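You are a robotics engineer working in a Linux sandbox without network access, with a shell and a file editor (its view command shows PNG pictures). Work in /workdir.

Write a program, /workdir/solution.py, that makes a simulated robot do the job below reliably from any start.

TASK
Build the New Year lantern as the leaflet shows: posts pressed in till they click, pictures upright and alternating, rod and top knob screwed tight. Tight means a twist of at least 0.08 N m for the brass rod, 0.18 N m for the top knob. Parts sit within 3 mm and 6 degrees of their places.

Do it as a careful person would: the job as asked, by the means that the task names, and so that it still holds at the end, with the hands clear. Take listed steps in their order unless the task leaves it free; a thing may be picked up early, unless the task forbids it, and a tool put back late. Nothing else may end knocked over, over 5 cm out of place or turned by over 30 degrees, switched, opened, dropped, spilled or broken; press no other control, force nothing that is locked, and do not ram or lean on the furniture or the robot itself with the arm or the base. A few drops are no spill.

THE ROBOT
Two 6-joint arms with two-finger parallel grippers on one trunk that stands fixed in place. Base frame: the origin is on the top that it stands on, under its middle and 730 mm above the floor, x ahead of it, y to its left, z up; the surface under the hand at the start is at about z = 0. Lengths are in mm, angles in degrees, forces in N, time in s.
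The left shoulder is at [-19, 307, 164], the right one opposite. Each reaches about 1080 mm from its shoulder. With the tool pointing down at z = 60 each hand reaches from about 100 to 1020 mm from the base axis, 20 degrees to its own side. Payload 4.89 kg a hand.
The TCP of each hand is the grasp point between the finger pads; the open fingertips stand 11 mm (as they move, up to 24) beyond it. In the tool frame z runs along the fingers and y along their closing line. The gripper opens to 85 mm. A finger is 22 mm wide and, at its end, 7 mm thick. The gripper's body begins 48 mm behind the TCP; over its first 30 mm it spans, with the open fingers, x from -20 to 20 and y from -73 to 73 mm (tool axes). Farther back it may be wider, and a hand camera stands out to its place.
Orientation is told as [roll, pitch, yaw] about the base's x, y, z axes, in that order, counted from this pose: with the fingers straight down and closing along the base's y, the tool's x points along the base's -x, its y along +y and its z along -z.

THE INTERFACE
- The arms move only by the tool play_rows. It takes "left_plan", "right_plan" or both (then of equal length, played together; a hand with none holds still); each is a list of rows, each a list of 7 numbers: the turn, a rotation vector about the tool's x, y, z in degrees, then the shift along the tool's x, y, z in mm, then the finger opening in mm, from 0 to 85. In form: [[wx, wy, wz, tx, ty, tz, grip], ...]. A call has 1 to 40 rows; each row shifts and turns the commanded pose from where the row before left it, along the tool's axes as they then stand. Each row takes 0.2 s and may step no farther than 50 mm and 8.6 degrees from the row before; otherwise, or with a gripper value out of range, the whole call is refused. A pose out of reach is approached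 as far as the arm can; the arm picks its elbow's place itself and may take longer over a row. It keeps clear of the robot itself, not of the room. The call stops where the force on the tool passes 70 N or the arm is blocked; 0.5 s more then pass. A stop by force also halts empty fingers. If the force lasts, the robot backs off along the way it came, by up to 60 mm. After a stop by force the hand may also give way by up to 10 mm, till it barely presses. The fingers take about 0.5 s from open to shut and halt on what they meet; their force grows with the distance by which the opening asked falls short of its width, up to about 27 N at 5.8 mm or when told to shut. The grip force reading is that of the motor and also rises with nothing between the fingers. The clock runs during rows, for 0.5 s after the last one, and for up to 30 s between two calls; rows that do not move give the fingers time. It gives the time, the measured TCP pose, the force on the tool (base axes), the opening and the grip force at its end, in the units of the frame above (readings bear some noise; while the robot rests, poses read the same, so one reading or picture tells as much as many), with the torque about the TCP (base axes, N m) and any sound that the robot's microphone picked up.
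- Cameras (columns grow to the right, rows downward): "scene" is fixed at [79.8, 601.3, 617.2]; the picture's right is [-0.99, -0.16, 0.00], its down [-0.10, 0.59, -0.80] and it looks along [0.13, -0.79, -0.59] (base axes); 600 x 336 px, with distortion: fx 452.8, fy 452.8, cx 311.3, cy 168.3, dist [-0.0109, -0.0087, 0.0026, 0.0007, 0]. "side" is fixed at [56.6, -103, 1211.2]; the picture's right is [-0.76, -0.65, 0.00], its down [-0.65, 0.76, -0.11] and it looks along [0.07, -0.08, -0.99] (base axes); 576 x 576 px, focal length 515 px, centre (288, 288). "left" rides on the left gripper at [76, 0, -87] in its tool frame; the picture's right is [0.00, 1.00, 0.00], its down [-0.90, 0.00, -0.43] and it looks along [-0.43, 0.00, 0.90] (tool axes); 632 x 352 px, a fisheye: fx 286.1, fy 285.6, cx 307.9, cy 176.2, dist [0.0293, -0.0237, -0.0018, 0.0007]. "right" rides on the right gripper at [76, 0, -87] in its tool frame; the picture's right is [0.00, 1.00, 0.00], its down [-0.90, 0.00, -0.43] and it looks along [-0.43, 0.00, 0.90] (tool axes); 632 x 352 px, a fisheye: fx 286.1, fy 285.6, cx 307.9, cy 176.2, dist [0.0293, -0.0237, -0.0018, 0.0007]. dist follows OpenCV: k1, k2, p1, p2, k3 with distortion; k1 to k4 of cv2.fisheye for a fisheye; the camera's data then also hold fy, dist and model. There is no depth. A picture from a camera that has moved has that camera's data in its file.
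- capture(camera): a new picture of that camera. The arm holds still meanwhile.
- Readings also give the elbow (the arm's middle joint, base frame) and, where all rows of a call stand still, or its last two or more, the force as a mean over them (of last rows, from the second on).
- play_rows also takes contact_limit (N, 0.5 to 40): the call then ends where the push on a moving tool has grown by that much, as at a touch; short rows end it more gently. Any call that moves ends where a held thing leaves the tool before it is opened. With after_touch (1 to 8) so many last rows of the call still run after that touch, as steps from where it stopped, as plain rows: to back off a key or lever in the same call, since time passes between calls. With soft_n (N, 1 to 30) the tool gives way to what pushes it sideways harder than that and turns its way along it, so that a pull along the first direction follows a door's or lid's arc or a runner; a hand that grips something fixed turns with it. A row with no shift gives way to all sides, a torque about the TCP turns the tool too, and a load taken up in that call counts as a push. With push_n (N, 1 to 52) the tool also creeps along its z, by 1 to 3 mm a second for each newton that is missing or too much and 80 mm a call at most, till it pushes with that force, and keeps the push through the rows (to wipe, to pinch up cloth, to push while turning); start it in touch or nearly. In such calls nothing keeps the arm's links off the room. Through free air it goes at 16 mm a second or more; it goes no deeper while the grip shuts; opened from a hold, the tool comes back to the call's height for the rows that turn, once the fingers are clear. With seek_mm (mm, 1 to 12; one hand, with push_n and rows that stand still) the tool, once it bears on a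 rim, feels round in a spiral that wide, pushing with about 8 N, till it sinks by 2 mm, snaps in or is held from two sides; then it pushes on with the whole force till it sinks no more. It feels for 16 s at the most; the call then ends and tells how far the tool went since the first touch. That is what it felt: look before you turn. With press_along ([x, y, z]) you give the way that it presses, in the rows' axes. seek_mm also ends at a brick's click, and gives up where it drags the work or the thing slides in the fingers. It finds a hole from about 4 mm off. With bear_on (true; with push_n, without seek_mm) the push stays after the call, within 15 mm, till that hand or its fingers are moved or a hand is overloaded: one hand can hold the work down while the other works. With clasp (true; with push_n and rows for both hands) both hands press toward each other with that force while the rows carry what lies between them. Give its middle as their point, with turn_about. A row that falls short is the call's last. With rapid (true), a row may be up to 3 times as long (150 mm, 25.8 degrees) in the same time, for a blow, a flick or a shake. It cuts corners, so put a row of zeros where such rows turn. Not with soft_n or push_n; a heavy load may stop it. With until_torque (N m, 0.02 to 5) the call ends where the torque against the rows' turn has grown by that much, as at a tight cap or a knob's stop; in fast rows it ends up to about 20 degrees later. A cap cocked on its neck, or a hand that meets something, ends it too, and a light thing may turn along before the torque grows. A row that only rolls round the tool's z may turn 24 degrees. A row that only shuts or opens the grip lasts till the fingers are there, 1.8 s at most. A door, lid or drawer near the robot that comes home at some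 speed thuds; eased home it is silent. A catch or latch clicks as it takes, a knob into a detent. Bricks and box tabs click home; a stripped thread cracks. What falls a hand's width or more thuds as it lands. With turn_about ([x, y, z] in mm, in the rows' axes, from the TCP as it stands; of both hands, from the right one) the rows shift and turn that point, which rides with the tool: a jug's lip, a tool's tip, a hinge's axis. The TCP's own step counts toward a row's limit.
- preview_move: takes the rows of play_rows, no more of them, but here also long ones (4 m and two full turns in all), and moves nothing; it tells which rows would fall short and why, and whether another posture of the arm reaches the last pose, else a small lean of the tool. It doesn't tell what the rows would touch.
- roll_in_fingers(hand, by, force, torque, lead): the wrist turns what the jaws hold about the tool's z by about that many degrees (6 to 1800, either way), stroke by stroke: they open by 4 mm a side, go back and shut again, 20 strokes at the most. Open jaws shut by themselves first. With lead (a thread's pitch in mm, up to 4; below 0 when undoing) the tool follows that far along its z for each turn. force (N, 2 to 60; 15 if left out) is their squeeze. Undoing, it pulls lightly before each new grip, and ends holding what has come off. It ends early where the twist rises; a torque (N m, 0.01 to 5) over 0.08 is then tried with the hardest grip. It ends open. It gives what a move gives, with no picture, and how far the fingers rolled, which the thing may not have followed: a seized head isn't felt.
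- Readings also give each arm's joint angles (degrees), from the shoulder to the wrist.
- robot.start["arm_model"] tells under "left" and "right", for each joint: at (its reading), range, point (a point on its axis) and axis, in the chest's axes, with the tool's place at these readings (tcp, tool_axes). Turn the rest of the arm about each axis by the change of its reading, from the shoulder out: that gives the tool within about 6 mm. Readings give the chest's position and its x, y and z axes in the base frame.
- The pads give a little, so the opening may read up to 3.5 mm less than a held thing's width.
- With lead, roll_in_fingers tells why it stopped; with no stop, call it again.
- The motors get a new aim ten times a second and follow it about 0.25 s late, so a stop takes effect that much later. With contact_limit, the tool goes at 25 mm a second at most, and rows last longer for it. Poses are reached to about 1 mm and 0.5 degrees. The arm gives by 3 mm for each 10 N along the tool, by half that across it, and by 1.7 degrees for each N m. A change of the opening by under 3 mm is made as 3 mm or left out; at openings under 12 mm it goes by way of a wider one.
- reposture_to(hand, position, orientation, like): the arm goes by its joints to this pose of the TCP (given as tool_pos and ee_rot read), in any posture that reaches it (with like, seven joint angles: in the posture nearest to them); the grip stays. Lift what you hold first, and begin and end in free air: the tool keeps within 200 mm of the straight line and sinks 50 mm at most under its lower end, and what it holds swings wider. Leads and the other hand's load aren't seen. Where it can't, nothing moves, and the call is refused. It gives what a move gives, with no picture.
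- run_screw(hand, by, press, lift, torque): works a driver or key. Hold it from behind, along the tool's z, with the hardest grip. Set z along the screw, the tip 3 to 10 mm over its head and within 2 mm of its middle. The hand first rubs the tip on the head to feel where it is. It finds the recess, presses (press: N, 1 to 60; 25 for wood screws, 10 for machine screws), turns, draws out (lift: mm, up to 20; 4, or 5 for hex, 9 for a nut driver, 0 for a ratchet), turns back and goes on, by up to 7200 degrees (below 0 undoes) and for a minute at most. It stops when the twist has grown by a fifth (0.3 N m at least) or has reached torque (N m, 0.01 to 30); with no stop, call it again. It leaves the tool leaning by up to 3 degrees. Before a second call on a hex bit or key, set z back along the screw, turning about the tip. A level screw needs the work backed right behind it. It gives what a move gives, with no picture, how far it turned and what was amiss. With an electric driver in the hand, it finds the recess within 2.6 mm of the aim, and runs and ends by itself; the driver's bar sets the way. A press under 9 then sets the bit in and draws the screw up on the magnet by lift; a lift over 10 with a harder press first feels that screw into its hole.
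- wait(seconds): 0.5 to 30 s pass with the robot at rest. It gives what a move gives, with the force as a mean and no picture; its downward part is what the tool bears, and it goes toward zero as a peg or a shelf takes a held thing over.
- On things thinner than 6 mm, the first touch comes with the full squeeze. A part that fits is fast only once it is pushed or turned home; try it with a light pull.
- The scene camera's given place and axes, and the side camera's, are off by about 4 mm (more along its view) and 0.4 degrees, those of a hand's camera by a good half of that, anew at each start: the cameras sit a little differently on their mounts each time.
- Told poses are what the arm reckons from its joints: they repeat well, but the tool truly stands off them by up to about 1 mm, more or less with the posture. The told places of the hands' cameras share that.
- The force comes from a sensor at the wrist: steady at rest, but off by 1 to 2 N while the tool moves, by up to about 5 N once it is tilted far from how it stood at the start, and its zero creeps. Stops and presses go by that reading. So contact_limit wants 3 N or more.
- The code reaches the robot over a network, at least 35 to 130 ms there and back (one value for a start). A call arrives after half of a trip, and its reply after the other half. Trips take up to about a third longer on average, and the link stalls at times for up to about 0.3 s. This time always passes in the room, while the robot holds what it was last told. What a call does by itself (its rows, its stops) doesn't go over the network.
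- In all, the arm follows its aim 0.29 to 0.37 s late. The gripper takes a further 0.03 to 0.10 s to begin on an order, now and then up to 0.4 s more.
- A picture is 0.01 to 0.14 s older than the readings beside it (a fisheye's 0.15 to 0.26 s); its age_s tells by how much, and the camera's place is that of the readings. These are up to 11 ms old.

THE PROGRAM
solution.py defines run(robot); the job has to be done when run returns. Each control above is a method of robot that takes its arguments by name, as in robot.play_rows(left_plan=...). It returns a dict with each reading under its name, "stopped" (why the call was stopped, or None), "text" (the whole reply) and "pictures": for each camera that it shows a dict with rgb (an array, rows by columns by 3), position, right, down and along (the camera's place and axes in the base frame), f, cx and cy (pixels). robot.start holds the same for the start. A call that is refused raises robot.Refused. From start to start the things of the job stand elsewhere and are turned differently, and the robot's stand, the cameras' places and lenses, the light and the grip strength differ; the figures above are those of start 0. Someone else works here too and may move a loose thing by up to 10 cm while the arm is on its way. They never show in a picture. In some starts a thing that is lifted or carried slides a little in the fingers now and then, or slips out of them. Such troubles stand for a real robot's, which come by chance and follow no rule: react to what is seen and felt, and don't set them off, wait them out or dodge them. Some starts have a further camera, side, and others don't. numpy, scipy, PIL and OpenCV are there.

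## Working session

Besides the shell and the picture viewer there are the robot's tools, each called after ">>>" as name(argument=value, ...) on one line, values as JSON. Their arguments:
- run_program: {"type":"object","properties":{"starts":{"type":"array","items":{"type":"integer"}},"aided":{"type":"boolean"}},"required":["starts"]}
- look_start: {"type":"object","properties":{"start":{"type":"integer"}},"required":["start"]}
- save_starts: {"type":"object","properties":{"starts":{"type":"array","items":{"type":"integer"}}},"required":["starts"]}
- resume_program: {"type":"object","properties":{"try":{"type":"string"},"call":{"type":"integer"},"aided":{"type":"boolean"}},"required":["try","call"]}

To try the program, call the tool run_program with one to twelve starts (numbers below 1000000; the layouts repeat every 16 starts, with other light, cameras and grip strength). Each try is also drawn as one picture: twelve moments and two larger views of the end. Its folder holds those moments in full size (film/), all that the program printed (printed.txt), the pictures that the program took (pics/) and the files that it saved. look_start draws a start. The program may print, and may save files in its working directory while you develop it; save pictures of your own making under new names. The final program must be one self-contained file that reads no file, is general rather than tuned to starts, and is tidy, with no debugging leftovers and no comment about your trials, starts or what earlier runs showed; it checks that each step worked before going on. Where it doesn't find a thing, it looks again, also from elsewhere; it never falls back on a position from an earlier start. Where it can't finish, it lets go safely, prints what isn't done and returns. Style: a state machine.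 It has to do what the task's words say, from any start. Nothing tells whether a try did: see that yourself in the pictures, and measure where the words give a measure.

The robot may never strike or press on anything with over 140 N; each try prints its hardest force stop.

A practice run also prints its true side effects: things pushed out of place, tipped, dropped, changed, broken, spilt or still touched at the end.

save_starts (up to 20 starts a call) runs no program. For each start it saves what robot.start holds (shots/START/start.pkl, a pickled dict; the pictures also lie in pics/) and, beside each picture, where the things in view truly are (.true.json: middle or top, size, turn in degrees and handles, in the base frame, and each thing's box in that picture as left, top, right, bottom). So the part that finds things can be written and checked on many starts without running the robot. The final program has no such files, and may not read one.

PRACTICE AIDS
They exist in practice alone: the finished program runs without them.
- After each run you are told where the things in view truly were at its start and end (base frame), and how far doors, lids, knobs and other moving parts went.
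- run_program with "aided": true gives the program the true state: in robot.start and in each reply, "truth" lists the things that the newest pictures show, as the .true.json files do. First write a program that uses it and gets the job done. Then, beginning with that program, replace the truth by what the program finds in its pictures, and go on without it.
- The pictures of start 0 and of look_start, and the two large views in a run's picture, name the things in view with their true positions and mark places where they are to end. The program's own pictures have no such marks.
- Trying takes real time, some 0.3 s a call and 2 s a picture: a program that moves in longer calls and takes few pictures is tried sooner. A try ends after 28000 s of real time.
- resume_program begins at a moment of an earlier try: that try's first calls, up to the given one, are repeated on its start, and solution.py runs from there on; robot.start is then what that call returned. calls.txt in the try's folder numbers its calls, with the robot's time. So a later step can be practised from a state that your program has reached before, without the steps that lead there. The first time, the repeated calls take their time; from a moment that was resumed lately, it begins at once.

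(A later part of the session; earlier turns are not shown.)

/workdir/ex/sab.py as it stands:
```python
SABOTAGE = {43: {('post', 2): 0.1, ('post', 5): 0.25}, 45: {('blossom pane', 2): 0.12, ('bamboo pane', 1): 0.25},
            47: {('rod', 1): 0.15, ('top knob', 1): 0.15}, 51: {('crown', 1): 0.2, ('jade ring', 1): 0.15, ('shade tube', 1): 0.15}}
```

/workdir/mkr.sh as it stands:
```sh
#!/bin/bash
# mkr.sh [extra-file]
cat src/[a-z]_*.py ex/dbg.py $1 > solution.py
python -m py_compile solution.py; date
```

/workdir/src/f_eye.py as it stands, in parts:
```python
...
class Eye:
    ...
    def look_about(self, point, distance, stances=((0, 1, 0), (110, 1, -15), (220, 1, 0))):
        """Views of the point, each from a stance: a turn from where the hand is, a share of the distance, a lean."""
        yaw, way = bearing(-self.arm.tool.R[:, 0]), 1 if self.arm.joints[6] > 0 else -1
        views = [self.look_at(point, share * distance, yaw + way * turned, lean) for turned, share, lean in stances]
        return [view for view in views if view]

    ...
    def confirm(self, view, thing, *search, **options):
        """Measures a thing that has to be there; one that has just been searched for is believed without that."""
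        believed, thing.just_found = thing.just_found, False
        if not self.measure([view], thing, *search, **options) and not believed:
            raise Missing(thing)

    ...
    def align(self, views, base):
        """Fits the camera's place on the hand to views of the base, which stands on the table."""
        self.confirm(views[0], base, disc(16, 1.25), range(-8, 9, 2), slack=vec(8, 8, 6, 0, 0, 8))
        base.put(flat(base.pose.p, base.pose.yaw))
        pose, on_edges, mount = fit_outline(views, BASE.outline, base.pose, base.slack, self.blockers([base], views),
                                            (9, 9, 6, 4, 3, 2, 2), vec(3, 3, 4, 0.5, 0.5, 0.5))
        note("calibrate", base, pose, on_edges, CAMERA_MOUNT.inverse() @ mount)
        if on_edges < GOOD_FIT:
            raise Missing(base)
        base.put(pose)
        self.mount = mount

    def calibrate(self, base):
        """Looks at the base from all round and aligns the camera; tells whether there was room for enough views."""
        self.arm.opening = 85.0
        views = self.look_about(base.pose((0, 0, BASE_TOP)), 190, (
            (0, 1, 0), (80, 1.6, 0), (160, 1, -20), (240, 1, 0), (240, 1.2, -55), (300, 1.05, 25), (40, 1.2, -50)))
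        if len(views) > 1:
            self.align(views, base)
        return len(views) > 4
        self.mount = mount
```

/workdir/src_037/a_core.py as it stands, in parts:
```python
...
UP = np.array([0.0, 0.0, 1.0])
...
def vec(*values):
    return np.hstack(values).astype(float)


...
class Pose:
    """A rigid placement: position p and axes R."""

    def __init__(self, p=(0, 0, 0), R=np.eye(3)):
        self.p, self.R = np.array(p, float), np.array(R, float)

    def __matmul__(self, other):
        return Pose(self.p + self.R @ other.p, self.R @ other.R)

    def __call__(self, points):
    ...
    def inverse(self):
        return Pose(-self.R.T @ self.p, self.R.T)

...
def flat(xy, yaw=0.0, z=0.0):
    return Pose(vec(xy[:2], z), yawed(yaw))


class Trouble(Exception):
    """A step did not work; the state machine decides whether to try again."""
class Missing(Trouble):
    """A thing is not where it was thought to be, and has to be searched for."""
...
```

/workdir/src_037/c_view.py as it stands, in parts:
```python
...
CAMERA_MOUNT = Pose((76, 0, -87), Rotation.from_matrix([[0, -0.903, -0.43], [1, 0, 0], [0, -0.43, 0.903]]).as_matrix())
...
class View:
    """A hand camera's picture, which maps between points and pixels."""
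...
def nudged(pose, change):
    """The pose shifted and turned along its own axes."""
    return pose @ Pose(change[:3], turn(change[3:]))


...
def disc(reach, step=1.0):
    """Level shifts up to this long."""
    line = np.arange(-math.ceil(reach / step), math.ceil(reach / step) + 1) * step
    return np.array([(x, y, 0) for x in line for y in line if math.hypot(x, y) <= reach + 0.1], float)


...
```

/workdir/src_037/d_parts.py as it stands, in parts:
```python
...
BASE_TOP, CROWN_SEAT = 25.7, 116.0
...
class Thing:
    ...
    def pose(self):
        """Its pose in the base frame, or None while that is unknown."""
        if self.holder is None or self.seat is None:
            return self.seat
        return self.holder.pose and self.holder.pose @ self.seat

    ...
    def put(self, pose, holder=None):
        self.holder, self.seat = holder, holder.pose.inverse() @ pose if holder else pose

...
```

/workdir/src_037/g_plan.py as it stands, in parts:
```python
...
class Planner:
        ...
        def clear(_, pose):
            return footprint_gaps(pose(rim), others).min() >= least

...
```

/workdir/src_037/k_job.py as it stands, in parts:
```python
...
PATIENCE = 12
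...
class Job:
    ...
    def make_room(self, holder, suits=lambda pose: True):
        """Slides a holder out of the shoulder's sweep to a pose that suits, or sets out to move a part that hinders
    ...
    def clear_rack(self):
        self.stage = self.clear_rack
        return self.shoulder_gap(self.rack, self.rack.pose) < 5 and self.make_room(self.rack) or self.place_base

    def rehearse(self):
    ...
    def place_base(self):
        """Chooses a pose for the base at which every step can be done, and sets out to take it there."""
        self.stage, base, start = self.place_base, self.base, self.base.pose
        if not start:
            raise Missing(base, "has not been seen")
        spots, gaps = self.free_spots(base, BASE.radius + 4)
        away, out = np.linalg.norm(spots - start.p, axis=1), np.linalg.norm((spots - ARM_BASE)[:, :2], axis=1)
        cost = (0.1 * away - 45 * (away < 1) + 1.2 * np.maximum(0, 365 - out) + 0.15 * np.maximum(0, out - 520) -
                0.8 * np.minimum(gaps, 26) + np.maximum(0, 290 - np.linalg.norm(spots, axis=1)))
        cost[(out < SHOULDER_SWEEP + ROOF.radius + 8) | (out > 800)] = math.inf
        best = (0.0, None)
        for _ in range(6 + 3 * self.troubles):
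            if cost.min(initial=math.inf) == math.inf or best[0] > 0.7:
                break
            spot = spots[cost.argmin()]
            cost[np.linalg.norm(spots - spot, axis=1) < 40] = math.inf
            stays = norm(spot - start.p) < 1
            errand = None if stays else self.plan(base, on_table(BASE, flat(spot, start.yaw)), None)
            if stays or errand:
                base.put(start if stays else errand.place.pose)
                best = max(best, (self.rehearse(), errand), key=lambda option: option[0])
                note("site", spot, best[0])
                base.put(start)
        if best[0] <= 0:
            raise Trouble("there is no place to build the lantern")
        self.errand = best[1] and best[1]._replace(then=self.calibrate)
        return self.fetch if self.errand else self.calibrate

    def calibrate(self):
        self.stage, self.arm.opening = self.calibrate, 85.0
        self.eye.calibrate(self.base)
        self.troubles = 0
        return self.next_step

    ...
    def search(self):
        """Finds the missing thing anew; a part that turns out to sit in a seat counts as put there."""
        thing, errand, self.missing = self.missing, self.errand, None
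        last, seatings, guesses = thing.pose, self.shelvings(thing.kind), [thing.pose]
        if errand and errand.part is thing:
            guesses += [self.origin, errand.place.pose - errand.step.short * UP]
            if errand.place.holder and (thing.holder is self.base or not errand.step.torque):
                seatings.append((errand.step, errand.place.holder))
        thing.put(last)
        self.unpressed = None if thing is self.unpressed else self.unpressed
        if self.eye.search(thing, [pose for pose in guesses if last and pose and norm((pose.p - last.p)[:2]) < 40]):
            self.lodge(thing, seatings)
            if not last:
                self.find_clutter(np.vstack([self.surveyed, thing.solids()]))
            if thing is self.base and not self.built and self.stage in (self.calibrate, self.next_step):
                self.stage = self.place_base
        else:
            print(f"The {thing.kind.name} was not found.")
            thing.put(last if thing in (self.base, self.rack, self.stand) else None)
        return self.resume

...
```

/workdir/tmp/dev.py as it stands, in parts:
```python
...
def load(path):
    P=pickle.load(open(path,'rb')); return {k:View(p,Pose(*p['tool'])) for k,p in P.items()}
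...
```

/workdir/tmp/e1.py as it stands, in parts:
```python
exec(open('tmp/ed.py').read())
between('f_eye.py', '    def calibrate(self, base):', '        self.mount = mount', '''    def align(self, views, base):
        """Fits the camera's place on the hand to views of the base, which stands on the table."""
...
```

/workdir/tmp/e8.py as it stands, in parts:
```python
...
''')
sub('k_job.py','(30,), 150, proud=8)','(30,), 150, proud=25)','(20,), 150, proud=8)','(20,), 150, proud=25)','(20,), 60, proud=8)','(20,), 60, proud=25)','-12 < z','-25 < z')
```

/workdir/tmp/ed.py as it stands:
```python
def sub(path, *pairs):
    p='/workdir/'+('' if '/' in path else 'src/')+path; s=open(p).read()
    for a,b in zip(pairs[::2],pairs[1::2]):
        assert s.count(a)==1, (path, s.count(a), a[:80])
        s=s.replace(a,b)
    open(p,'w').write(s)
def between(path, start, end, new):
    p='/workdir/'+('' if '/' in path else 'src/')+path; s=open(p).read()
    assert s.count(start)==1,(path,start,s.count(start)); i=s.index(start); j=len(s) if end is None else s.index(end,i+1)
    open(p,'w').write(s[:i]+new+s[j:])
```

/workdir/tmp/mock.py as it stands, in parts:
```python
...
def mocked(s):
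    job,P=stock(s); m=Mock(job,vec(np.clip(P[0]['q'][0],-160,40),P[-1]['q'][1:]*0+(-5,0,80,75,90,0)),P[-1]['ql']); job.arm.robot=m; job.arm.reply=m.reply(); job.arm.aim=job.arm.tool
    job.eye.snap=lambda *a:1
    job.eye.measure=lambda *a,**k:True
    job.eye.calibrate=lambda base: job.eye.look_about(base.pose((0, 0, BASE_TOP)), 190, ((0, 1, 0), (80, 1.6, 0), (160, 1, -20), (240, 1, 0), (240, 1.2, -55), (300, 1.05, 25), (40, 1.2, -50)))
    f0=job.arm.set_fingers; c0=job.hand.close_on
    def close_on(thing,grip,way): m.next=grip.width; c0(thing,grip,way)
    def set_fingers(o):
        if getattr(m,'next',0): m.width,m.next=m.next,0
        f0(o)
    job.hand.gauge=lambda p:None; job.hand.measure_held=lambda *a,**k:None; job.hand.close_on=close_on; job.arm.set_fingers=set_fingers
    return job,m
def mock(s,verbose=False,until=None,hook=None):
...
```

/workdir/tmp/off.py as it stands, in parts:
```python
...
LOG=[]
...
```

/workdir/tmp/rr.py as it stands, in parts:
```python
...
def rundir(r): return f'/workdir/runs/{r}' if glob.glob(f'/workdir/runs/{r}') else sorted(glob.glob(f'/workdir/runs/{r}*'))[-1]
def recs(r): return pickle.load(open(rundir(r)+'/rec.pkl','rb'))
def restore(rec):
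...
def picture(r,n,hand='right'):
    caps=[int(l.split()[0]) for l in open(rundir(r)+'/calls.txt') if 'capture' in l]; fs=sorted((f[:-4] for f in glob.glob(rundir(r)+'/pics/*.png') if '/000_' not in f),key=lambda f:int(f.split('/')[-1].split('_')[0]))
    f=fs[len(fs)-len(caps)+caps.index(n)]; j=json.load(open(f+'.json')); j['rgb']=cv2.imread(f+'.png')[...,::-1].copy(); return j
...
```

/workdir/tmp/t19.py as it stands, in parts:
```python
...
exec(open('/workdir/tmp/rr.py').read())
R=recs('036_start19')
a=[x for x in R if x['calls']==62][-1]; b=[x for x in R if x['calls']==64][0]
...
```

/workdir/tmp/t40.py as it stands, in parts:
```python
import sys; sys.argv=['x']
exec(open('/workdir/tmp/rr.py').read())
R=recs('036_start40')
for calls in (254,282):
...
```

```bash
cd /workdir && cat > tmp/e2.py <<'E'
exec(open('tmp/ed.py').read())
sub('f_eye.py', '''        return len(views) > 4
        self.mount = mount
''', '''        return len(views) > 4
''')
sub('k_job.py', '''and self.make_room(self.rack) or self.place_base
''', '''and self.make_room(self.rack) or self.calibrate

    def calibrate(self):
        """Calibrates the camera on the base where it stands, unless that keeps going wrong."""
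        self.stage = self.calibrate
        if not self.base.pose:
            raise Missing(self.base, "has not been seen")
        if self.troubles < PATIENCE / 2:
            self.eye.calibrate(self.base)
        self.troubles = 0
        return self.place_base
''', '''        if not start:
            raise Missing(base, "has not been seen")
        spots''', '''        spots''',
'''then=self.calibrate)
        return self.fetch if self.errand else self.calibrate

    def calibrate(self):
        self.stage, self.arm.opening = self.calibrate, 85.0
        self.eye.calibrate(self.base)
        self.troubles = 0''', '''then=self.measure_site)
        return self.fetch if self.errand else self.measure_site

    def measure_site(self):
        self.stage = self.measure_site
        if not self.eye.calibrate(self.base):
            raise Trouble("there is no room to look at the base")
        self.troubles = 0''',
'self.stage in (self.calibrate, self.next_step)', 'self.stage in (self.measure_site, self.next_step)')
E
python tmp/e2.py; ./mkr.sh; grep -n "calibrate" tmp/mock.py tmp/snap.py | cut -c1-200
cat > tmp/t50.py <<'E'
import sys; sys.argv=['x']
exec(open('/workdir/tmp/rr.py').read())
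def jview(r,f,mount):
    j=json.load(open(f+'.json')); j['rgb']=cv2.imread(f+'.png')[...,::-1].copy()
    cam=Pose(j['position'],Rotation.from_matrix(np.array([j['right'],j['down'],j['along']]).T).as_matrix()); tool=cam@CAMERA_MOUNT.inverse()
    return View(j,tool,85,mount)
rng=np.random.default_rng(0)
for r in ['036_start19','036_start20','036_start35','036_start40','036_start41','036_start36']:
    R=recs(r); i=next(k for k,x in enumerate(R) if x['state']=='next_step'); after=R[i]; before=[x for x in R[:i] if x['state']=='calibrate' and x['thing'] is None][-1]
    caps=[int(l.split()[0]) for l in open(rundir(r)+'/calls.txt') if 'capture' in l]; fs=sorted((f[:-4] for f in glob.glob(rundir(r)+'/pics/*.png') if '/000_' not in f),key=lambda f:int(f.split('/')[-1].split('_')[0]))[-len(caps):]
    use=[f for f,c in zip(fs,caps) if before['calls']<c<=after['calls']]; true=Pose(*after['mount']); bp=restore(after).base.pose
    out=[]
    for dz,n in ((10,7),(-10,7),(8,3),(-8,3),(8,2),(-8,2)):
        job=restore(before); off=vec(rng.normal(0,2.2,2),dz,rng.normal(0,.3,3)); m=nudged(true,off); job.eye.mount=m; job.base.put(flat(bp.p+rng.normal(0,4,3),bp.yaw+rng.normal(0,2)))
        LOG.clear()
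        try:
            job.eye.align([jview(r,f,m) for f in use[:n]],job.base); e=true.inverse()@job.eye.mount; out.append(f'{dz},{n}: q{LOG[-1][3]:.2f} {np.round(e.p,1)}')
        except Trouble as t: out.append(f'{dz},{n}: FAIL {[round(l[3],2) for l in LOG]}')
    print(r,len(use),' | '.join(out))
E
python tmp/t50.py
```

```text
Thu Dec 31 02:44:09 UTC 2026
tmp/mock.py:26:    job.eye.calibrate=lambda base: job.eye.look_about(base.pose((0, 0, BASE_TOP)), 190, ((0, 1, 0), (80, 1.6, 0), (160, 1, -20), (240, 1, 0), (240, 1.2, -55), (300, 1.05, 25), (40, 1.2,
tmp/mock.py:49:        if name=='calibrate': out.append(f'base{np.round(job.base.pose.gap_to(base0))}'); img=mapimg(job,str(s))
036_start19 7 10,7: q0.86 [-0.2  0.4 -0.5] | -10,7: q0.86 [-0.1  0.3 -0.5] | 8,3: q0.90 [-0.2 -0.1 -0.6] | -8,3: q0.91 [-0.1 -0.2 -0.7] | 8,2: q0.95 [-1.6  1.1 -0.3] | -8,2: q0.95 [-0.9  2.  -0.6]
036_start20 7 10,7: q0.73 [-0.5  0.  -0.7] | -10,7: q0.74 [-0.5 -0.  -0.7] | 8,3: q0.83 [-0.3 -0.2 -0.8] | -8,3: q0.83 [-0.4 -0.5 -0.8] | 8,2: q0.83 [ 0.7  0.9 -0.4] | -8,2: q0.84 [-0.8  0.8 -0.7]
036_start35 7 10,7: q0.72 [-0.2  0.  -0.6] | -10,7: q0.72 [ 0.1  0.3 -0.7] | 8,3: q0.81 [-0.3 -0.2 -0.8] | -8,3: q0.82 [ 0.3  0.2 -0.9] | 8,2: q0.78 [-1.3 -1.8 -0.5] | -8,2: q0.78 [-1.5 -1.2 -0.7]
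036_start40 7 10,7: FAIL [0.28] | -10,7: q0.68 [ 0.7 -0.1 -0.6] | 8,3: q0.85 [ 0.5 -1.3 -0.8] | -8,3: q0.84 [ 0.4 -1.5 -0.9] | 8,2: q0.84 [ 0.1 -0.3 -1.1] | -8,2: q0.84 [ 0.3  0.1 -1.2]
036_start41 7 10,7: q0.85 [ 0.2  0.3 -0.9] | -10,7: q0.85 [ 0.5  0.4 -1. ] | 8,3: q0.89 [ 0.  -1.3 -0.7] | -8,3: q0.95 [ 0.7 -0.4 -1. ] | 8,2: q0.95 [-0.7  0.7 -0.7] | -8,2: q0.94 [-0.6  0.2 -0.8]
036_start36 7 10,7: q0.74 [ 0.1  0.1 -0.7] | -10,7: FAIL [0.24] | 8,3: q0.86 [ 0.1 -0.2 -0.5] | -8,3: q0.86 [-0.2 -0.3 -0.8] | 8,2: q0.88 [-0.1 -0.2 -0.6] | -8,2: q0.88 [ 0.8 -0.2 -0.6]
```

```bash
cd /workdir && cat > tmp/e3.py <<'E'
exec(open('tmp/ed.py').read())
sub('f_eye.py', '''        self.confirm(views[0], base, disc(16, 1.25), range(-8, 9, 2), slack=vec(8, 8, 6, 0, 0, 8))
''', '''        shifts = np.vstack([disc(18, 1.5) + z * UP for z in (-10, -5, 0, 5, 10)])
        self.confirm(views[0], base, shifts, range(-8, 9, 2), slack=vec(8, 8, 6, 0, 0, 8))
''')
sub('tmp/mock.py', "job.eye.calibrate=lambda base: job.eye.look_about(base.pose((0, 0, BASE_TOP)), 190, ((0, 1, 0), (80, 1.6, 0), (160, 1, -20), (240, 1, 0), (240, 1.2, -55), (300, 1.05, 25), (40, 1.2, -50)))", "job.eye.align=lambda views,base: LOG.append(('views',len(views))) or print('  views',len(views))",
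"if name=='calibrate'", "if name=='measure_site'")
E
python tmp/e3.py; ./mkr.sh; time python tmp/t50.py
cat > tmp/t51.py <<'E'
import sys; a=sys.argv[1:]; sys.argv=['x']
exec(open('/workdir/tmp/mock.py').read())
for s in map(int,a):
    def hook(job,state,m,out):
        if state==job.place_base: raise SystemExit
    try: print(s,end=' '); mock(s,hook=hook)
    except SystemExit: pass
E
(python tmp/t51.py 0 1 2 3 4 5 6 7 > tmp/a.log & python tmp/t51.py 8 9 10 11 12 13 14 15 > tmp/b.log; wait; cat tmp/a.log tmp/b.log)
```

```text
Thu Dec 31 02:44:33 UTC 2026
036_start19 7 10,7: q0.86 [-0.2  0.4 -0.5] | -10,7: q0.86 [-0.1  0.3 -0.5] | 8,3: q0.91 [-0.2 -0.1 -0.6] | -8,3: q0.91 [-0.1 -0.2 -0.7] | 8,2: q0.95 [-1.6  1.1 -0.3] | -8,2: q0.95 [-0.9  2.  -0.6]
036_start20 7 10,7: q0.73 [-0.5  0.  -0.7] | -10,7: q0.74 [-0.5 -0.  -0.7] | 8,3: q0.83 [-0.3 -0.2 -0.8] | -8,3: q0.83 [-0.4 -0.5 -0.8] | 8,2: q0.83 [ 0.7  0.9 -0.4] | -8,2: q0.84 [-0.8  0.8 -0.7]
036_start35 7 10,7: q0.71 [-0.2  0.  -0.6] | -10,7: q0.72 [ 0.1  0.3 -0.7] | 8,3: q0.67 [-2.  -0.4 -0.4] | -8,3: q0.82 [ 0.3  0.2 -0.9] | 8,2: q0.78 [-1.3 -1.8 -0.5] | -8,2: q0.78 [-1.5 -1.2 -0.7]
036_start40 7 10,7: q0.68 [ 0.7 -0.2 -0.5] | -10,7: q0.68 [ 0.7 -0.  -0.6] | 8,3: q0.85 [ 0.5 -1.3 -0.8] | -8,3: q0.84 [ 0.4 -1.5 -0.9] | 8,2: q0.84 [ 0.1 -0.3 -1.1] | -8,2: q0.84 [ 0.3  0.1 -1.2]
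036_start41 7 10,7: q0.85 [ 0.2  0.3 -0.9] | -10,7: q0.85 [ 0.5  0.4 -1. ] | 8,3: q0.94 [ 0.5 -0.7 -0.8] | -8,3: q0.95 [ 0.7 -0.4 -1. ] | 8,2: q0.95 [-0.7  0.7 -0.7] | -8,2: q0.94 [-0.6  0.2 -0.8]
036_start36 7 10,7: q0.74 [ 0.1  0.1 -0.7] | -10,7: q0.74 [-0.1  0.2 -0.8] | 8,3: q0.77 [ 0.7  0.7 -0.2] | -8,3: q0.86 [-0.2 -0.3 -0.8] | 8,2: q0.88 [-0.  -0.2 -0.6] | -8,2: q0.88 [ 0.8 -0.2 -0.6]
0   views 7
1   views 7
2   views 7
3   views 7
4   views 7
5   views 7
6   views 7
7   views 7
8   views 7
9   views 7
10   views 7
11   views 7
12   views 7
13   views 7
14   views 7
15   views 7
real	0m31.783s
user	0m32.748s
sys	0m1.135s
```

```bash
cd /workdir && ./mkr.sh ex/sab.py
```

```text
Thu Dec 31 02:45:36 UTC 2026
```

>>> run_program(starts=[38,40,42,43,44,45,46,47,48,49,51,52], aided=true)

```text
start 38: the program ran to its end; ended at 1631 s after 501 calls; force stops 0; side effects: none; picture: runs/038_start38/film.png
truly, at the start (base frame, mm): lantern base middle [308.0, -433.0, 19.0], turned 6.0 degrees; light ring middle [159.0, -917.0, 10.0], turned -95.0 degrees; shade tube middle [21.0, -292.0, 35.0], turned -141.0 degrees; lantern crown middle [421.0, -212.0, 5.0], turned 93.0 degrees; blossom pane middle [225.0, -130.0, 69.0], turned 0.0 degrees; blossom pane middle [225.0, -166.0, 69.0], turned 0.0 degrees; blossom pane middle [225.0, -202.0, 69.0], turned 0.0 degrees; bamboo pane middle [225.0, -238.0, 69.0], turned 0.0 degrees; bamboo pane middle [225.0, -274.0, 69.0], turned 0.0 degrees; bamboo pane middle [225.0, -310.0, 69.0], turned 0.0 degrees; lantern roof middle [428.0, -677.0, 28.0], turned -90.0 degrees; jade ring middle [495.0, -816.0, 5.0], turned -88.0 degrees; brass rod middle [266.0, -750.0, 92.0], turned -163.0 degrees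; lantern post middle [210.0, -640.0, 69.0], turned -163.0 degrees; lantern post middle [221.0, -678.0, 69.0], turned -163.0 degrees; lantern post middle [233.0, -717.0, 69.0], turned -163.0 degrees
truly, at the end (base frame, mm): lantern base middle [393.0, -457.0, 19.0], turned 2.0 degrees; light ring middle [393.0, -457.0, 36.0], turned 75.0 degrees; shade tube middle [393.0, -456.0, 71.0], turned -140.0 degrees; lantern crown middle [393.0, -457.0, 121.0], turned -58.0 degrees; blossom pane middle [444.0, -426.0, 77.0], turned -59.0 degrees; blossom pane middle [395.0, -518.0, 77.0], turned 2.0 degrees; blossom pane middle [340.0, -428.0, 77.0], turned -118.0 degrees; bamboo pane middle [341.0, -489.0, 77.0], turned -58.0 degrees; bamboo pane middle [391.0, -396.0, 77.0], turned 2.0 degrees; bamboo pane middle [446.0, -486.0, 77.0], turned -118.0 degrees; lantern roof middle [392.0, -457.0, 154.0], turned -178.0 degrees; jade ring middle [393.0, -456.0, 187.0], turned -115.0 degrees; brass rod middle [393.0, -457.0, 114.0], turned 164.0 degrees; lantern post middle [426.0, -395.0, 74.0], turned -179.0 degrees; lantern post middle [359.0, -518.0, 74.0], turned 32.0 degrees; lantern post middle [356.0, -397.0, 74.0], turned 61.0 degrees
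Trouble: the base is not where it was.
Trouble: the light ring slipped out of the fingers.
Trouble: the crown slipped out of the fingers.
Trouble: the crown slipped out of the fingers.
The lantern is built.

start 40: the program ran to its end; ended at 1660 s after 514 calls; force stops 0; side effects: none; picture: runs/038_start40/film.png
truly, at the start (base frame, mm): lantern base middle [372.0, -363.0, 19.0], turned -1.0 degrees; light ring middle [45.0, -744.0, 10.0], turned -96.0 degrees; shade tube middle [335.0, -204.0, 35.0], turned 126.0 degrees; lantern crown middle [391.0, -24.0, 5.0], turned -69.0 degrees; blossom pane middle [58.0, -113.0, 69.0], turned 35.0 degrees; blossom pane middle [79.0, -142.0, 69.0], turned 35.0 degrees; blossom pane middle [100.0, -171.0, 69.0], turned 35.0 degrees; bamboo pane middle [121.0, -201.0, 69.0], turned 35.0 degrees; bamboo pane middle [143.0, -227.0, 69.0], turned 35.0 degrees; bamboo pane middle [163.0, -259.0, 69.0], turned 35.0 degrees; lantern roof middle [380.0, -657.0, 28.0], turned -83.0 degrees; jade ring middle [393.0, -830.0, 5.0], turned 62.0 degrees; brass rod middle [192.0, -656.0, 92.0], turned 169.0 degrees; lantern post middle [193.0, -532.0, 69.0], turned 169.0 degrees; lantern post middle [186.0, -572.0, 69.0], turned 169.0 degrees; lantern post middle [178.0, -611.0, 69.0], turned 169.0 degrees
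truly, at the end (base frame, mm): lantern base middle [404.0, -324.0, 19.0], turned -1.0 degrees; light ring middle [404.0, -324.0, 36.0], turned -103.0 degrees; shade tube middle [404.0, -324.0, 71.0], turned -11.0 degrees; lantern crown middle [405.0, -324.0, 121.0], turned -121.0 degrees; blossom pane middle [457.0, -295.0, 77.0], turned -61.0 degrees; blossom pane middle [352.0, -292.0, 77.0], turned 58.0 degrees; blossom pane middle [403.0, -385.0, 77.0], turned -2.0 degrees; bamboo pane middle [456.0, -356.0, 77.0], turned 59.0 degrees; bamboo pane middle [351.0, -353.0, 77.0], turned -61.0 degrees; bamboo pane middle [405.0, -264.0, 77.0], turned -1.0 degrees; lantern roof middle [404.0, -324.0, 154.0], turned -121.0 degrees; jade ring middle [404.0, -324.0, 187.0], turned -15.0 degrees; brass rod middle [404.0, -324.0, 114.0], turned -172.0 degrees; lantern post middle [474.0, -326.0, 74.0], turned 28.0 degrees; lantern post middle [441.0, -264.0, 74.0], turned 119.0 degrees; lantern post middle [371.0, -262.0, 74.0], turned 103.0 degrees
Trouble: the light ring slipped out of the fingers.
Trouble: the crown slipped out of the fingers.
The lantern is built.

start 42: the program ran to its end; ended at 1655 s after 491 calls; force stops 0; side effects: none; picture: runs/038_start42/film.png
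truly, at the start (base frame, mm): lantern base middle [320.0, -655.0, 19.0], turned -158.0 degrees; light ring middle [32.0, -1041.0, 10.0], turned 113.0 degrees; shade tube middle [312.0, -208.0, 35.0], turned 109.0 degrees; lantern crown middle [410.0, -394.0, 5.0], turned 6.0 degrees; blossom pane middle [204.0, -293.0, 69.0], turned 2.0 degrees; blossom pane middle [205.0, -329.0, 69.0], turned 2.0 degrees; blossom pane middle [206.0, -365.0, 69.0], turned 2.0 degrees; bamboo pane middle [207.0, -401.0, 69.0], turned 2.0 degrees; bamboo pane middle [208.0, -437.0, 69.0], turned 2.0 degrees; bamboo pane middle [209.0, -473.0, 69.0], turned 2.0 degrees; lantern roof middle [402.0, -895.0, 28.0], turned -86.0 degrees; jade ring middle [180.0, -989.0, 5.0], turned 65.0 degrees; brass rod middle [123.0, -843.0, 92.0], turned -172.0 degrees; lantern post middle [84.0, -725.0, 69.0], turned -172.0 degrees; lantern post middle [90.0, -765.0, 69.0], turned -172.0 degrees; lantern post middle [95.0, -805.0, 69.0], turned -172.0 degrees
truly, at the end (base frame, mm): lantern base middle [309.0, -695.0, 19.0], turned 83.0 degrees; light ring middle [309.0, -694.0, 36.0], turned -59.0 degrees; shade tube middle [308.0, -694.0, 71.0], turned 42.0 degrees; lantern crown middle [309.0, -695.0, 121.0], turned -157.0 degrees; blossom pane middle [334.0, -750.0, 77.0], turned -157.0 degrees; blossom pane middle [345.0, -646.0, 77.0], turned -37.0 degrees; blossom pane middle [249.0, -687.0, 77.0], turned -96.0 degrees; bamboo pane middle [286.0, -639.0, 77.0], turned 23.0 degrees; bamboo pane middle [272.0, -743.0, 77.0], turned -37.0 degrees; bamboo pane middle [369.0, -702.0, 77.0], turned 83.0 degrees; lantern roof middle [309.0, -694.0, 154.0], turned 143.0 degrees; jade ring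 middle [308.0, -695.0, 187.0], turned -1.0 degrees; brass rod middle [309.0, -695.0, 114.0], turned 114.0 degrees; lantern post middle [373.0, -667.0, 74.0], turned 144.0 degrees; lantern post middle [253.0, -653.0, 74.0], turned 54.0 degrees; lantern post middle [317.0, -625.0, 74.0], turned 24.0 degrees
Trouble: the bamboo pane cannot be reached as it seemed.
The lantern is built.

start 43: the program ran to its end; ended at 1412 s after 443 calls; force stops 0; side effects: ln post2 on the floor; picture: runs/038_start43/film.png
truly, at the start (base frame, mm): lantern base middle [303.0, -537.0, 19.0], turned -178.0 degrees; light ring middle [223.0, -975.0, 10.0], turned 176.0 degrees; shade tube middle [327.0, -167.0, 35.0], turned -85.0 degrees; lantern crown middle [353.0, -329.0, 5.0], turned 86.0 degrees; blossom pane middle [203.0, -190.0, 69.0], turned -6.0 degrees; blossom pane middle [199.0, -225.0, 69.0], turned -6.0 degrees; blossom pane middle [196.0, -261.0, 69.0], turned -6.0 degrees; bamboo pane middle [192.0, -297.0, 69.0], turned -6.0 degrees; bamboo pane middle [189.0, -333.0, 69.0], turned -6.0 degrees; bamboo pane middle [185.0, -369.0, 69.0], turned -6.0 degrees; lantern roof middle [407.0, -773.0, 28.0], turned 80.0 degrees; jade ring middle [297.0, -1018.0, 5.0], turned 34.0 degrees; brass rod middle [185.0, -804.0, 92.0], turned 170.0 degrees; lantern post middle [186.0, -680.0, 69.0], turned 170.0 degrees; lantern post middle [178.0, -720.0, 69.0], turned 170.0 degrees; lantern post middle [171.0, -759.0, 69.0], turned 170.0 degrees
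truly, at the end (base frame, mm): lantern base middle [407.0, -541.0, 19.0], turned 120.0 degrees; light ring middle [406.0, -541.0, 36.0], turned -79.0 degrees; shade tube middle [406.0, -541.0, 71.0], turned -175.0 degrees; lantern crown middle [353.0, -329.0, 5.0], turned 86.0 degrees; blossom pane middle [204.0, -185.0, 69.0], turned 1.0 degrees; blossom pane middle [204.0, -221.0, 69.0], turned 1.0 degrees; blossom pane middle [204.0, -258.0, 69.0], turned 1.0 degrees; bamboo pane middle [205.0, -294.0, 69.0], turned 1.0 degrees; bamboo pane middle [206.0, -330.0, 69.0], turned 1.0 degrees; bamboo pane middle [206.0, -366.0, 69.0], turned 1.0 degrees; lantern roof middle [407.0, -773.0, 28.0], turned 80.0 degrees; jade ring middle [297.0, -1018.0, 5.0], turned 34.0 degrees; brass rod middle [407.0, -541.0, 114.0], turned 146.0 degrees; lantern post middle [372.0, -602.0, 74.0], turned 120.0 degrees; lantern post middle [371.0, -481.0, 74.0], turned 75.0 degrees; lantern post middle [-138.0, -977.0, -723.0], turned 41.0 degrees
Trouble: the post slipped out of the fingers.
The post was not found.
Trouble: the post slipped out of the fingers.
Trouble: the post has not been seen.
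Trouble: the post cannot be taken as it seems to lie.
Trouble: the post cannot be taken as it seems to lie.
Trouble: the post cannot be taken as it seems to lie.
Trouble: the post cannot be taken as it seems to lie.
Trouble: the post cannot be taken as it seems to lie.
Trouble: the post cannot be taken as it seems to lie.
Trouble: the post cannot be taken as it seems to lie.
Trouble: the post cannot be taken as it seems to lie.
Trouble: the post cannot be taken as it seems to lie.
Trouble: the post cannot be taken as it seems to lie.
Trouble: the post cannot be taken as it seems to lie.
Trouble: the post cannot be taken as it seems to lie.
Not done: the post is not in place; the crown is not in place; the blossom pane is not in place; the bamboo pane is not in place; the roof is not in place; the jade ring is not in place; the top knob is not in place.

start 44: the program ran to its end; ended at 1406 s after 413 calls; force stops 0; side effects: none; picture: runs/038_start44/film.png
truly, at the start (base frame, mm): lantern base middle [278.0, -410.0, 19.0], turned 16.0 degrees; light ring middle [335.0, -829.0, 10.0], turned 162.0 degrees; shade tube middle [143.0, -162.0, 35.0], turned -77.0 degrees; lantern crown middle [414.0, -49.0, 5.0], turned 149.0 degrees; blossom pane middle [245.0, -93.0, 69.0], turned -4.0 degrees; blossom pane middle [242.0, -129.0, 69.0], turned -4.0 degrees; blossom pane middle [240.0, -165.0, 69.0], turned -4.0 degrees; bamboo pane middle [238.0, -201.0, 69.0], turned -4.0 degrees; bamboo pane middle [235.0, -237.0, 69.0], turned -4.0 degrees; bamboo pane middle [233.0, -273.0, 69.0], turned -4.0 degrees; lantern roof middle [420.0, -655.0, 28.0], turned -90.0 degrees; jade ring middle [107.0, -673.0, 5.0], turned -85.0 degrees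; brass rod middle [222.0, -685.0, 92.0], turned 163.0 degrees; lantern post middle [236.0, -562.0, 69.0], turned 163.0 degrees; lantern post middle [225.0, -600.0, 69.0], turned 163.0 degrees; lantern post middle [213.0, -639.0, 69.0], turned 163.0 degrees
truly, at the end (base frame, mm): lantern base middle [396.0, -276.0, 19.0], turned -168.0 degrees; light ring middle [396.0, -275.0, 36.0], turned 54.0 degrees; shade tube middle [396.0, -274.0, 71.0], turned 115.0 degrees; lantern crown middle [397.0, -275.0, 121.0], turned 12.0 degrees; blossom pane middle [384.0, -216.0, 77.0], turned 11.0 degrees; blossom pane middle [350.0, -316.0, 77.0], turned -48.0 degrees; blossom pane middle [454.0, -295.0, 77.0], turned 71.0 degrees; bamboo pane middle [409.0, -335.0, 77.0], turned 12.0 degrees; bamboo pane middle [441.0, -235.0, 77.0], turned -48.0 degrees; lantern roof middle [396.0, -276.0, 154.0], turned -169.0 degrees; jade ring middle [397.0, -275.0, 187.0], turned -105.0 degrees; brass rod middle [396.0, -276.0, 114.0], turned -172.0 degrees; lantern post middle [374.0, -342.0, 74.0], turned -167.0 degrees; lantern post middle [465.0, -262.0, 74.0], turned 86.0 degrees; lantern post middle [350.0, -223.0, 74.0], turned 118.0 degrees; lantern post middle [328.0, -290.0, 74.0], turned 161.0 degrees
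The lantern is built.

start 45: the program ran to its end; ended at 1586 s after 504 calls; force stops 0; side effects: none; picture: runs/038_start45/film.png
truly, at the start (base frame, mm): lantern base middle [320.0, -465.0, 19.0], turned -12.0 degrees; light ring middle [100.0, -815.0, 10.0], turned 152.0 degrees; shade tube middle [67.0, -210.0, 35.0], turned -100.0 degrees; lantern crown middle [499.0, -240.0, 5.0], turned -8.0 degrees; blossom pane middle [225.0, -130.0, 69.0], turned 0.0 degrees; blossom pane middle [225.0, -166.0, 69.0], turned 0.0 degrees; blossom pane middle [225.0, -202.0, 69.0], turned 0.0 degrees; bamboo pane middle [225.0, -238.0, 69.0], turned 0.0 degrees; bamboo pane middle [225.0, -274.0, 69.0], turned 0.0 degrees; bamboo pane middle [225.0, -310.0, 69.0], turned 0.0 degrees; lantern roof middle [443.0, -690.0, 28.0], turned -92.0 degrees; jade ring middle [89.0, -684.0, 5.0], turned -33.0 degrees; brass rod middle [244.0, -779.0, 92.0], turned 176.0 degrees; lantern post middle [231.0, -656.0, 69.0], turned 176.0 degrees; lantern post middle [228.0, -695.0, 69.0], turned 176.0 degrees; lantern post middle [225.0, -735.0, 69.0], turned 176.0 degrees
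truly, at the end (base frame, mm): lantern base middle [425.0, -453.0, 19.0], turned -139.0 degrees; light ring middle [424.0, -453.0, 36.0], turned 175.0 degrees; shade tube middle [424.0, -453.0, 71.0], turned -148.0 degrees; lantern crown middle [425.0, -452.0, 121.0], turned 41.0 degrees; blossom pane middle [445.0, -396.0, 77.0], turned -20.0 degrees; blossom pane middle [365.0, -464.0, 77.0], turned -80.0 degrees; blossom pane middle [464.0, -499.0, 77.0], turned 41.0 degrees; bamboo pane middle [404.0, -510.0, 77.0], turned 160.0 degrees; bamboo pane middle [386.0, -407.0, 77.0], turned 40.0 degrees; bamboo pane middle [485.0, -442.0, 77.0], turned 101.0 degrees; lantern roof middle [425.0, -452.0, 154.0], turned -140.0 degrees; jade ring middle [425.0, -452.0, 187.0], turned -119.0 degrees; brass rod middle [425.0, -453.0, 114.0], turned 156.0 degrees; lantern post middle [491.0, -476.0, 74.0], turned -141.0 degrees; lantern post middle [359.0, -430.0, 74.0], turned 55.0 degrees; lantern post middle [478.0, -407.0, 74.0], turned 87.0 degrees
Trouble: the blossom pane slipped out of the fingers.
Trouble: the bamboo pane slipped out of the fingers.
Trouble: the jade ring is not between the fingers.
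The lantern is built.

start 46: the program ran to its end; ended at 1416 s after 429 calls; force stops 0; side effects: none; picture: runs/038_start46/film.png
truly, at the start (base frame, mm): lantern base middle [293.0, -459.0, 19.0], turned -81.0 degrees; light ring middle [361.0, -908.0, 10.0], turned -54.0 degrees; shade tube middle [141.0, -269.0, 35.0], turned 98.0 degrees; lantern crown middle [383.0, -73.0, 5.0], turned 99.0 degrees; blossom pane middle [227.0, -138.0, 69.0], turned 2.0 degrees; blossom pane middle [228.0, -174.0, 69.0], turned 2.0 degrees; blossom pane middle [230.0, -210.0, 69.0], turned 2.0 degrees; bamboo pane middle [231.0, -246.0, 69.0], turned 2.0 degrees; bamboo pane middle [232.0, -282.0, 69.0], turned 2.0 degrees; bamboo pane middle [233.0, -318.0, 69.0], turned 2.0 degrees; lantern roof middle [420.0, -705.0, 28.0], turned -90.0 degrees; jade ring middle [248.0, -811.0, 5.0], turned -152.0 degrees; brass rod middle [258.0, -741.0, 92.0], turned -174.0 degrees; lantern post middle [222.0, -622.0, 69.0], turned -174.0 degrees; lantern post middle [226.0, -662.0, 69.0], turned -174.0 degrees; lantern post middle [231.0, -701.0, 69.0], turned -174.0 degrees
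truly, at the end (base frame, mm): lantern base middle [420.0, -479.0, 19.0], turned 159.0 degrees; light ring middle [421.0, -480.0, 36.0], turned 31.0 degrees; shade tube middle [421.0, -480.0, 71.0], turned -87.0 degrees; lantern crown middle [421.0, -479.0, 121.0], turned -81.0 degrees; blossom pane middle [442.0, -422.0, 77.0], turned -21.0 degrees; blossom pane middle [361.0, -490.0, 77.0], turned -81.0 degrees; blossom pane middle [459.0, -526.0, 77.0], turned 39.0 degrees; bamboo pane middle [399.0, -536.0, 77.0], turned -21.0 degrees; bamboo pane middle [481.0, -470.0, 77.0], turned -81.0 degrees; bamboo pane middle [382.0, -432.0, 77.0], turned 39.0 degrees; lantern roof middle [421.0, -480.0, 154.0], turned 162.0 degrees; jade ring middle [421.0, -479.0, 187.0], turned 111.0 degrees; brass rod middle [420.0, -479.0, 114.0], turned 149.0 degrees; lantern post middle [366.0, -524.0, 74.0], turned 158.0 degrees; lantern post middle [355.0, -454.0, 74.0], turned 53.0 degrees; lantern post middle [475.0, -435.0, 74.0], turned 86.0 degrees
The lantern is built.

start 47: the program ran to its end; ended at 1489 s after 449 calls; force stops 0; side effects: none; picture: runs/038_start47/film.png
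truly, at the start (base frame, mm): lantern base middle [405.0, -464.0, 19.0], turned 155.0 degrees; light ring middle [506.0, -870.0, 10.0], turned -63.0 degrees; shade tube middle [286.0, -74.0, 35.0], turned -109.0 degrees; lantern crown middle [442.0, -239.0, 5.0], turned -88.0 degrees; blossom pane middle [181.0, -135.0, 69.0], turned 5.0 degrees; blossom pane middle [184.0, -171.0, 69.0], turned 5.0 degrees; blossom pane middle [188.0, -207.0, 69.0], turned 5.0 degrees; bamboo pane middle [191.0, -242.0, 69.0], turned 5.0 degrees; bamboo pane middle [194.0, -278.0, 69.0], turned 5.0 degrees; bamboo pane middle [197.0, -314.0, 69.0], turned 5.0 degrees; lantern roof middle [421.0, -707.0, 28.0], turned -91.0 degrees; jade ring middle [351.0, -909.0, 5.0], turned 136.0 degrees; brass rod middle [148.0, -732.0, 92.0], turned 150.0 degrees; lantern post middle [190.0, -615.0, 69.0], turned 150.0 degrees; lantern post middle [170.0, -650.0, 69.0], turned 150.0 degrees; lantern post middle [150.0, -685.0, 69.0], turned 150.0 degrees
truly, at the end (base frame, mm): lantern base middle [405.0, -461.0, 19.0], turned 152.0 degrees; light ring middle [405.0, -461.0, 36.0], turned 30.0 degrees; shade tube middle [405.0, -461.0, 71.0], turned 163.0 degrees; lantern crown middle [405.0, -461.0, 121.0], turned 92.0 degrees; blossom pane middle [344.0, -464.0, 77.0], turned 93.0 degrees; blossom pane middle [433.0, -407.0, 77.0], turned -27.0 degrees; blossom pane middle [437.0, -512.0, 77.0], turned -148.0 degrees; bamboo pane middle [377.0, -515.0, 77.0], turned -28.0 degrees; bamboo pane middle [372.0, -410.0, 77.0], turned 32.0 degrees; bamboo pane middle [465.0, -459.0, 77.0], turned -87.0 degrees; lantern roof middle [404.0, -461.0, 154.0], turned -148.0 degrees; jade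 ring middle [405.0, -461.0, 187.0], turned 108.0 degrees; brass rod middle [405.0, -461.0, 114.0], turned 3.0 degrees; lantern post middle [467.0, -494.0, 74.0], turned 122.0 degrees; lantern post middle [343.0, -429.0, 74.0], turned 77.0 degrees; lantern post middle [402.0, -391.0, 74.0], turned 79.0 degrees
Trouble: the rod slipped out of the fingers.
Trouble: the top knob slipped out of the fingers.
The lantern is built.

start 48: the program ran to its end; ended at 1511 s after 446 calls; force stops 0; side effects: none; picture: runs/038_start48/film.png
truly, at the start (base frame, mm): lantern base middle [122.0, -184.0, 19.0], turned -47.0 degrees; light ring middle [448.0, -590.0, 10.0], turned -169.0 degrees; shade tube middle [398.0, 117.0, 35.0], turned -174.0 degrees; lantern crown middle [388.0, -148.0, 5.0], turned -35.0 degrees; blossom pane middle [166.0, 166.0, 69.0], turned 34.0 degrees; blossom pane middle [186.0, 136.0, 69.0], turned 34.0 degrees; blossom pane middle [207.0, 106.0, 69.0], turned 34.0 degrees; bamboo pane middle [227.0, 77.0, 69.0], turned 34.0 degrees; bamboo pane middle [248.0, 47.0, 69.0], turned 34.0 degrees; bamboo pane middle [268.0, 17.0, 69.0], turned 34.0 degrees; lantern roof middle [417.0, -399.0, 28.0], turned -89.0 degrees; jade ring middle [210.0, -594.0, 5.0], turned -27.0 degrees; brass rod middle [247.0, -509.0, 92.0], turned 172.0 degrees; lantern post middle [242.0, -385.0, 69.0], turned 172.0 degrees; lantern post middle [237.0, -425.0, 69.0], turned 172.0 degrees; lantern post middle [231.0, -464.0, 69.0], turned 172.0 degrees
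truly, at the end (base frame, mm): lantern base middle [597.0, -524.0, 19.0], turned 65.0 degrees; light ring middle [597.0, -524.0, 36.0], turned 150.0 degrees; shade tube middle [597.0, -524.0, 71.0], turned 55.0 degrees; lantern crown middle [597.0, -524.0, 121.0], turned -176.0 degrees; blossom pane middle [542.0, -498.0, 77.0], turned 64.0 degrees; blossom pane middle [602.0, -585.0, 77.0], turned -176.0 degrees; blossom pane middle [647.0, -489.0, 77.0], turned 125.0 degrees; bamboo pane middle [547.0, -559.0, 77.0], turned -56.0 degrees; bamboo pane middle [651.0, -551.0, 77.0], turned -115.0 degrees; bamboo pane middle [593.0, -464.0, 77.0], turned 4.0 degrees; lantern roof middle [597.0, -524.0, 154.0], turned -176.0 degrees; jade ring middle [597.0, -524.0, 187.0], turned -130.0 degrees; brass rod middle [597.0, -524.0, 114.0], turned 150.0 degrees; lantern post middle [557.0, -467.0, 74.0], turned -102.0 degrees; lantern post middle [627.0, -461.0, 74.0], turned 5.0 degrees; lantern post middle [667.0, -519.0, 74.0], turned 6.0 degrees
The lantern is built.

start 49: the program ran to its end; ended at 1681 s after 506 calls; force stops 0; side effects: none; picture: runs/038_start49/film.png
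truly, at the start (base frame, mm): lantern base middle [378.0, -373.0, 19.0], turned 102.0 degrees; light ring middle [361.0, -788.0, 10.0], turned -98.0 degrees; shade tube middle [191.0, -41.0, 35.0], turned 0.0 degrees; lantern crown middle [405.0, 0.0, 5.0], turned -49.0 degrees; blossom pane middle [150.0, -109.0, 69.0], turned 1.0 degrees; blossom pane middle [150.0, -145.0, 69.0], turned 1.0 degrees; blossom pane middle [151.0, -181.0, 69.0], turned 1.0 degrees; bamboo pane middle [151.0, -217.0, 69.0], turned 1.0 degrees; bamboo pane middle [153.0, -251.0, 69.0], turned 1.0 degrees; bamboo pane middle [236.0, -290.0, 29.0], turned -180.0 degrees; lantern roof middle [428.0, -627.0, 28.0], turned -89.0 degrees; jade ring middle [112.0, -766.0, 5.0], turned -8.0 degrees; brass rod middle [172.0, -697.0, 92.0], turned 168.0 degrees; lantern post middle [174.0, -573.0, 69.0], turned 168.0 degrees; lantern post middle [166.0, -612.0, 69.0], turned 168.0 degrees; lantern post middle [158.0, -652.0, 69.0], turned 168.0 degrees
truly, at the end (base frame, mm): lantern base middle [414.0, -359.0, 19.0], turned 34.0 degrees; light ring middle [413.0, -359.0, 36.0], turned -124.0 degrees; shade tube middle [413.0, -359.0, 71.0], turned -70.0 degrees; lantern crown middle [414.0, -359.0, 121.0], turned 154.0 degrees; blossom pane middle [475.0, -355.0, 77.0], turned -86.0 degrees; blossom pane middle [388.0, -414.0, 77.0], turned -26.0 degrees; blossom pane middle [381.0, -309.0, 77.0], turned 34.0 degrees; bamboo pane middle [447.0, -409.0, 77.0], turned 34.0 degrees; bamboo pane middle [441.0, -305.0, 77.0], turned -26.0 degrees; bamboo pane middle [353.0, -362.0, 77.0], turned 94.0 degrees; lantern roof middle [414.0, -358.0, 154.0], turned -146.0 degrees; jade ring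 middle [414.0, -358.0, 187.0], turned -20.0 degrees; brass rod middle [414.0, -359.0, 114.0], turned 165.0 degrees; lantern post middle [409.0, -289.0, 74.0], turned 48.0 degrees; lantern post middle [477.0, -390.0, 74.0], turned 109.0 degrees; lantern post middle [472.0, -320.0, 74.0], turned 95.0 degrees
Trouble: the bamboo pane is not where it was.
Trouble: the top knob is not between the fingers.
The lantern is built.

start 51: the program ran to its end; ended at 1990 s after 593 calls; force stops 0; side effects: ln shade on the floor; picture: runs/038_start51/film.png
truly, at the start (base frame, mm): lantern base middle [264.0, -413.0, 19.0], turned -171.0 degrees; light ring middle [339.0, -870.0, 10.0], turned -13.0 degrees; shade tube middle [49.0, -107.0, 35.0], turned -117.0 degrees; lantern crown middle [433.0, -149.0, 5.0], turned -24.0 degrees; blossom pane middle [189.0, -69.0, 69.0], turned 12.0 degrees; blossom pane middle [196.0, -104.0, 69.0], turned 12.0 degrees; blossom pane middle [204.0, -139.0, 69.0], turned 12.0 degrees; bamboo pane middle [212.0, -175.0, 69.0], turned 12.0 degrees; bamboo pane middle [219.0, -210.0, 69.0], turned 12.0 degrees; bamboo pane middle [227.0, -245.0, 69.0], turned 12.0 degrees; lantern roof middle [427.0, -689.0, 28.0], turned -89.0 degrees; jade ring middle [200.0, -860.0, 5.0], turned 71.0 degrees; brass rod middle [195.0, -745.0, 92.0], turned 157.0 degrees; lantern post middle [224.0, -624.0, 69.0], turned 157.0 degrees; lantern post middle [208.0, -661.0, 69.0], turned 157.0 degrees; lantern post middle [192.0, -698.0, 69.0], turned 157.0 degrees
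truly, at the end (base frame, mm): 
Trouble: the shade tube is not where it was.
Trouble: the shade tube slipped out of the fingers.
The shade tube was not found.
Trouble: the shade tube has not been seen.
The shade tube was not found.
Trouble: the shade tube has not been seen.
The shade tube was not found.
Trouble: the shade tube has not been seen.
The shade tube was not found.
Trouble: the shade tube has not been seen.
The shade tube was not found.
Trouble: the shade tube has not been seen.
The shade tube was not found.
Trouble: the shade tube has not been seen.
The shade tube was not found.
Trouble: the shade tube has not been seen.
The shade tube was not found.
Trouble: the shade tube has not been seen.
The shade tube was not found.
Trouble: the shade tube has not been seen.
The shade tube was not found.
Trouble: the shade tube has not been seen.
The shade tube was not found.
Trouble: the shade tube has not been seen.
Not done: the shade tube is not in place; the post is not in place; the crown is not in place; the blossom pane is not in place; the bamboo pane is not in place; the roof is not in place; the jade ring is not in place; the top knob is not in place.

start 52: the program ran to its end; ended at 1655 s after 536 calls; force stops 0; side effects: none; picture: runs/038_start52/film.png
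truly, at the start (base frame, mm): lantern base middle [254.0, -370.0, 19.0], turned 79.0 degrees; light ring middle [229.0, -815.0, 10.0], turned -167.0 degrees; shade tube middle [67.0, -286.0, 35.0], turned 54.0 degrees; lantern crown middle [374.0, -108.0, 5.0], turned 176.0 degrees; blossom pane middle [218.0, -34.0, 69.0], turned 1.0 degrees; blossom pane middle [219.0, -70.0, 69.0], turned 1.0 degrees; blossom pane middle [219.0, -106.0, 69.0], turned 1.0 degrees; bamboo pane middle [220.0, -142.0, 69.0], turned 1.0 degrees; bamboo pane middle [221.0, -178.0, 69.0], turned 1.0 degrees; bamboo pane middle [221.0, -214.0, 69.0], turned 1.0 degrees; lantern roof middle [420.0, -605.0, 28.0], turned -90.0 degrees; jade ring middle [353.0, -762.0, 5.0], turned 73.0 degrees; brass rod middle [256.0, -644.0, 92.0], turned -178.0 degrees; lantern post middle [230.0, -523.0, 69.0], turned -178.0 degrees; lantern post middle [231.0, -563.0, 69.0], turned -178.0 degrees; lantern post middle [232.0, -603.0, 69.0], turned -178.0 degrees
truly, at the end (base frame, mm): lantern base middle [407.0, -300.0, 19.0], turned -104.0 degrees; light ring middle [407.0, -300.0, 36.0], turned 114.0 degrees; shade tube middle [407.0, -301.0, 71.0], turned -96.0 degrees; lantern crown middle [407.0, -299.0, 121.0], turned 16.0 degrees; blossom pane middle [390.0, -241.0, 77.0], turned 16.0 degrees; blossom pane middle [364.0, -343.0, 77.0], turned -44.0 degrees; blossom pane middle [466.0, -314.0, 77.0], turned -104.0 degrees; bamboo pane middle [423.0, -358.0, 77.0], turned 16.0 degrees; bamboo pane middle [449.0, -255.0, 77.0], turned -44.0 degrees; bamboo pane middle [348.0, -284.0, 77.0], turned 76.0 degrees; lantern roof middle [407.0, -299.0, 154.0], turned -164.0 degrees; jade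 ring middle [407.0, -300.0, 187.0], turned 151.0 degrees; brass rod middle [407.0, -300.0, 114.0], turned -164.0 degrees; lantern post middle [390.0, -368.0, 74.0], turned 58.0 degrees; lantern post middle [474.0, -280.0, 74.0], turned 90.0 degrees; lantern post middle [340.0, -319.0, 74.0], turned 93.0 degrees
Trouble: the blossom pane slipped out of the fingers.
Trouble: the jade ring slipped out of the fingers.
Trouble: the jade ring had to be pushed aside.
Trouble: the jade ring had to be pushed aside.
The lantern is built.
```

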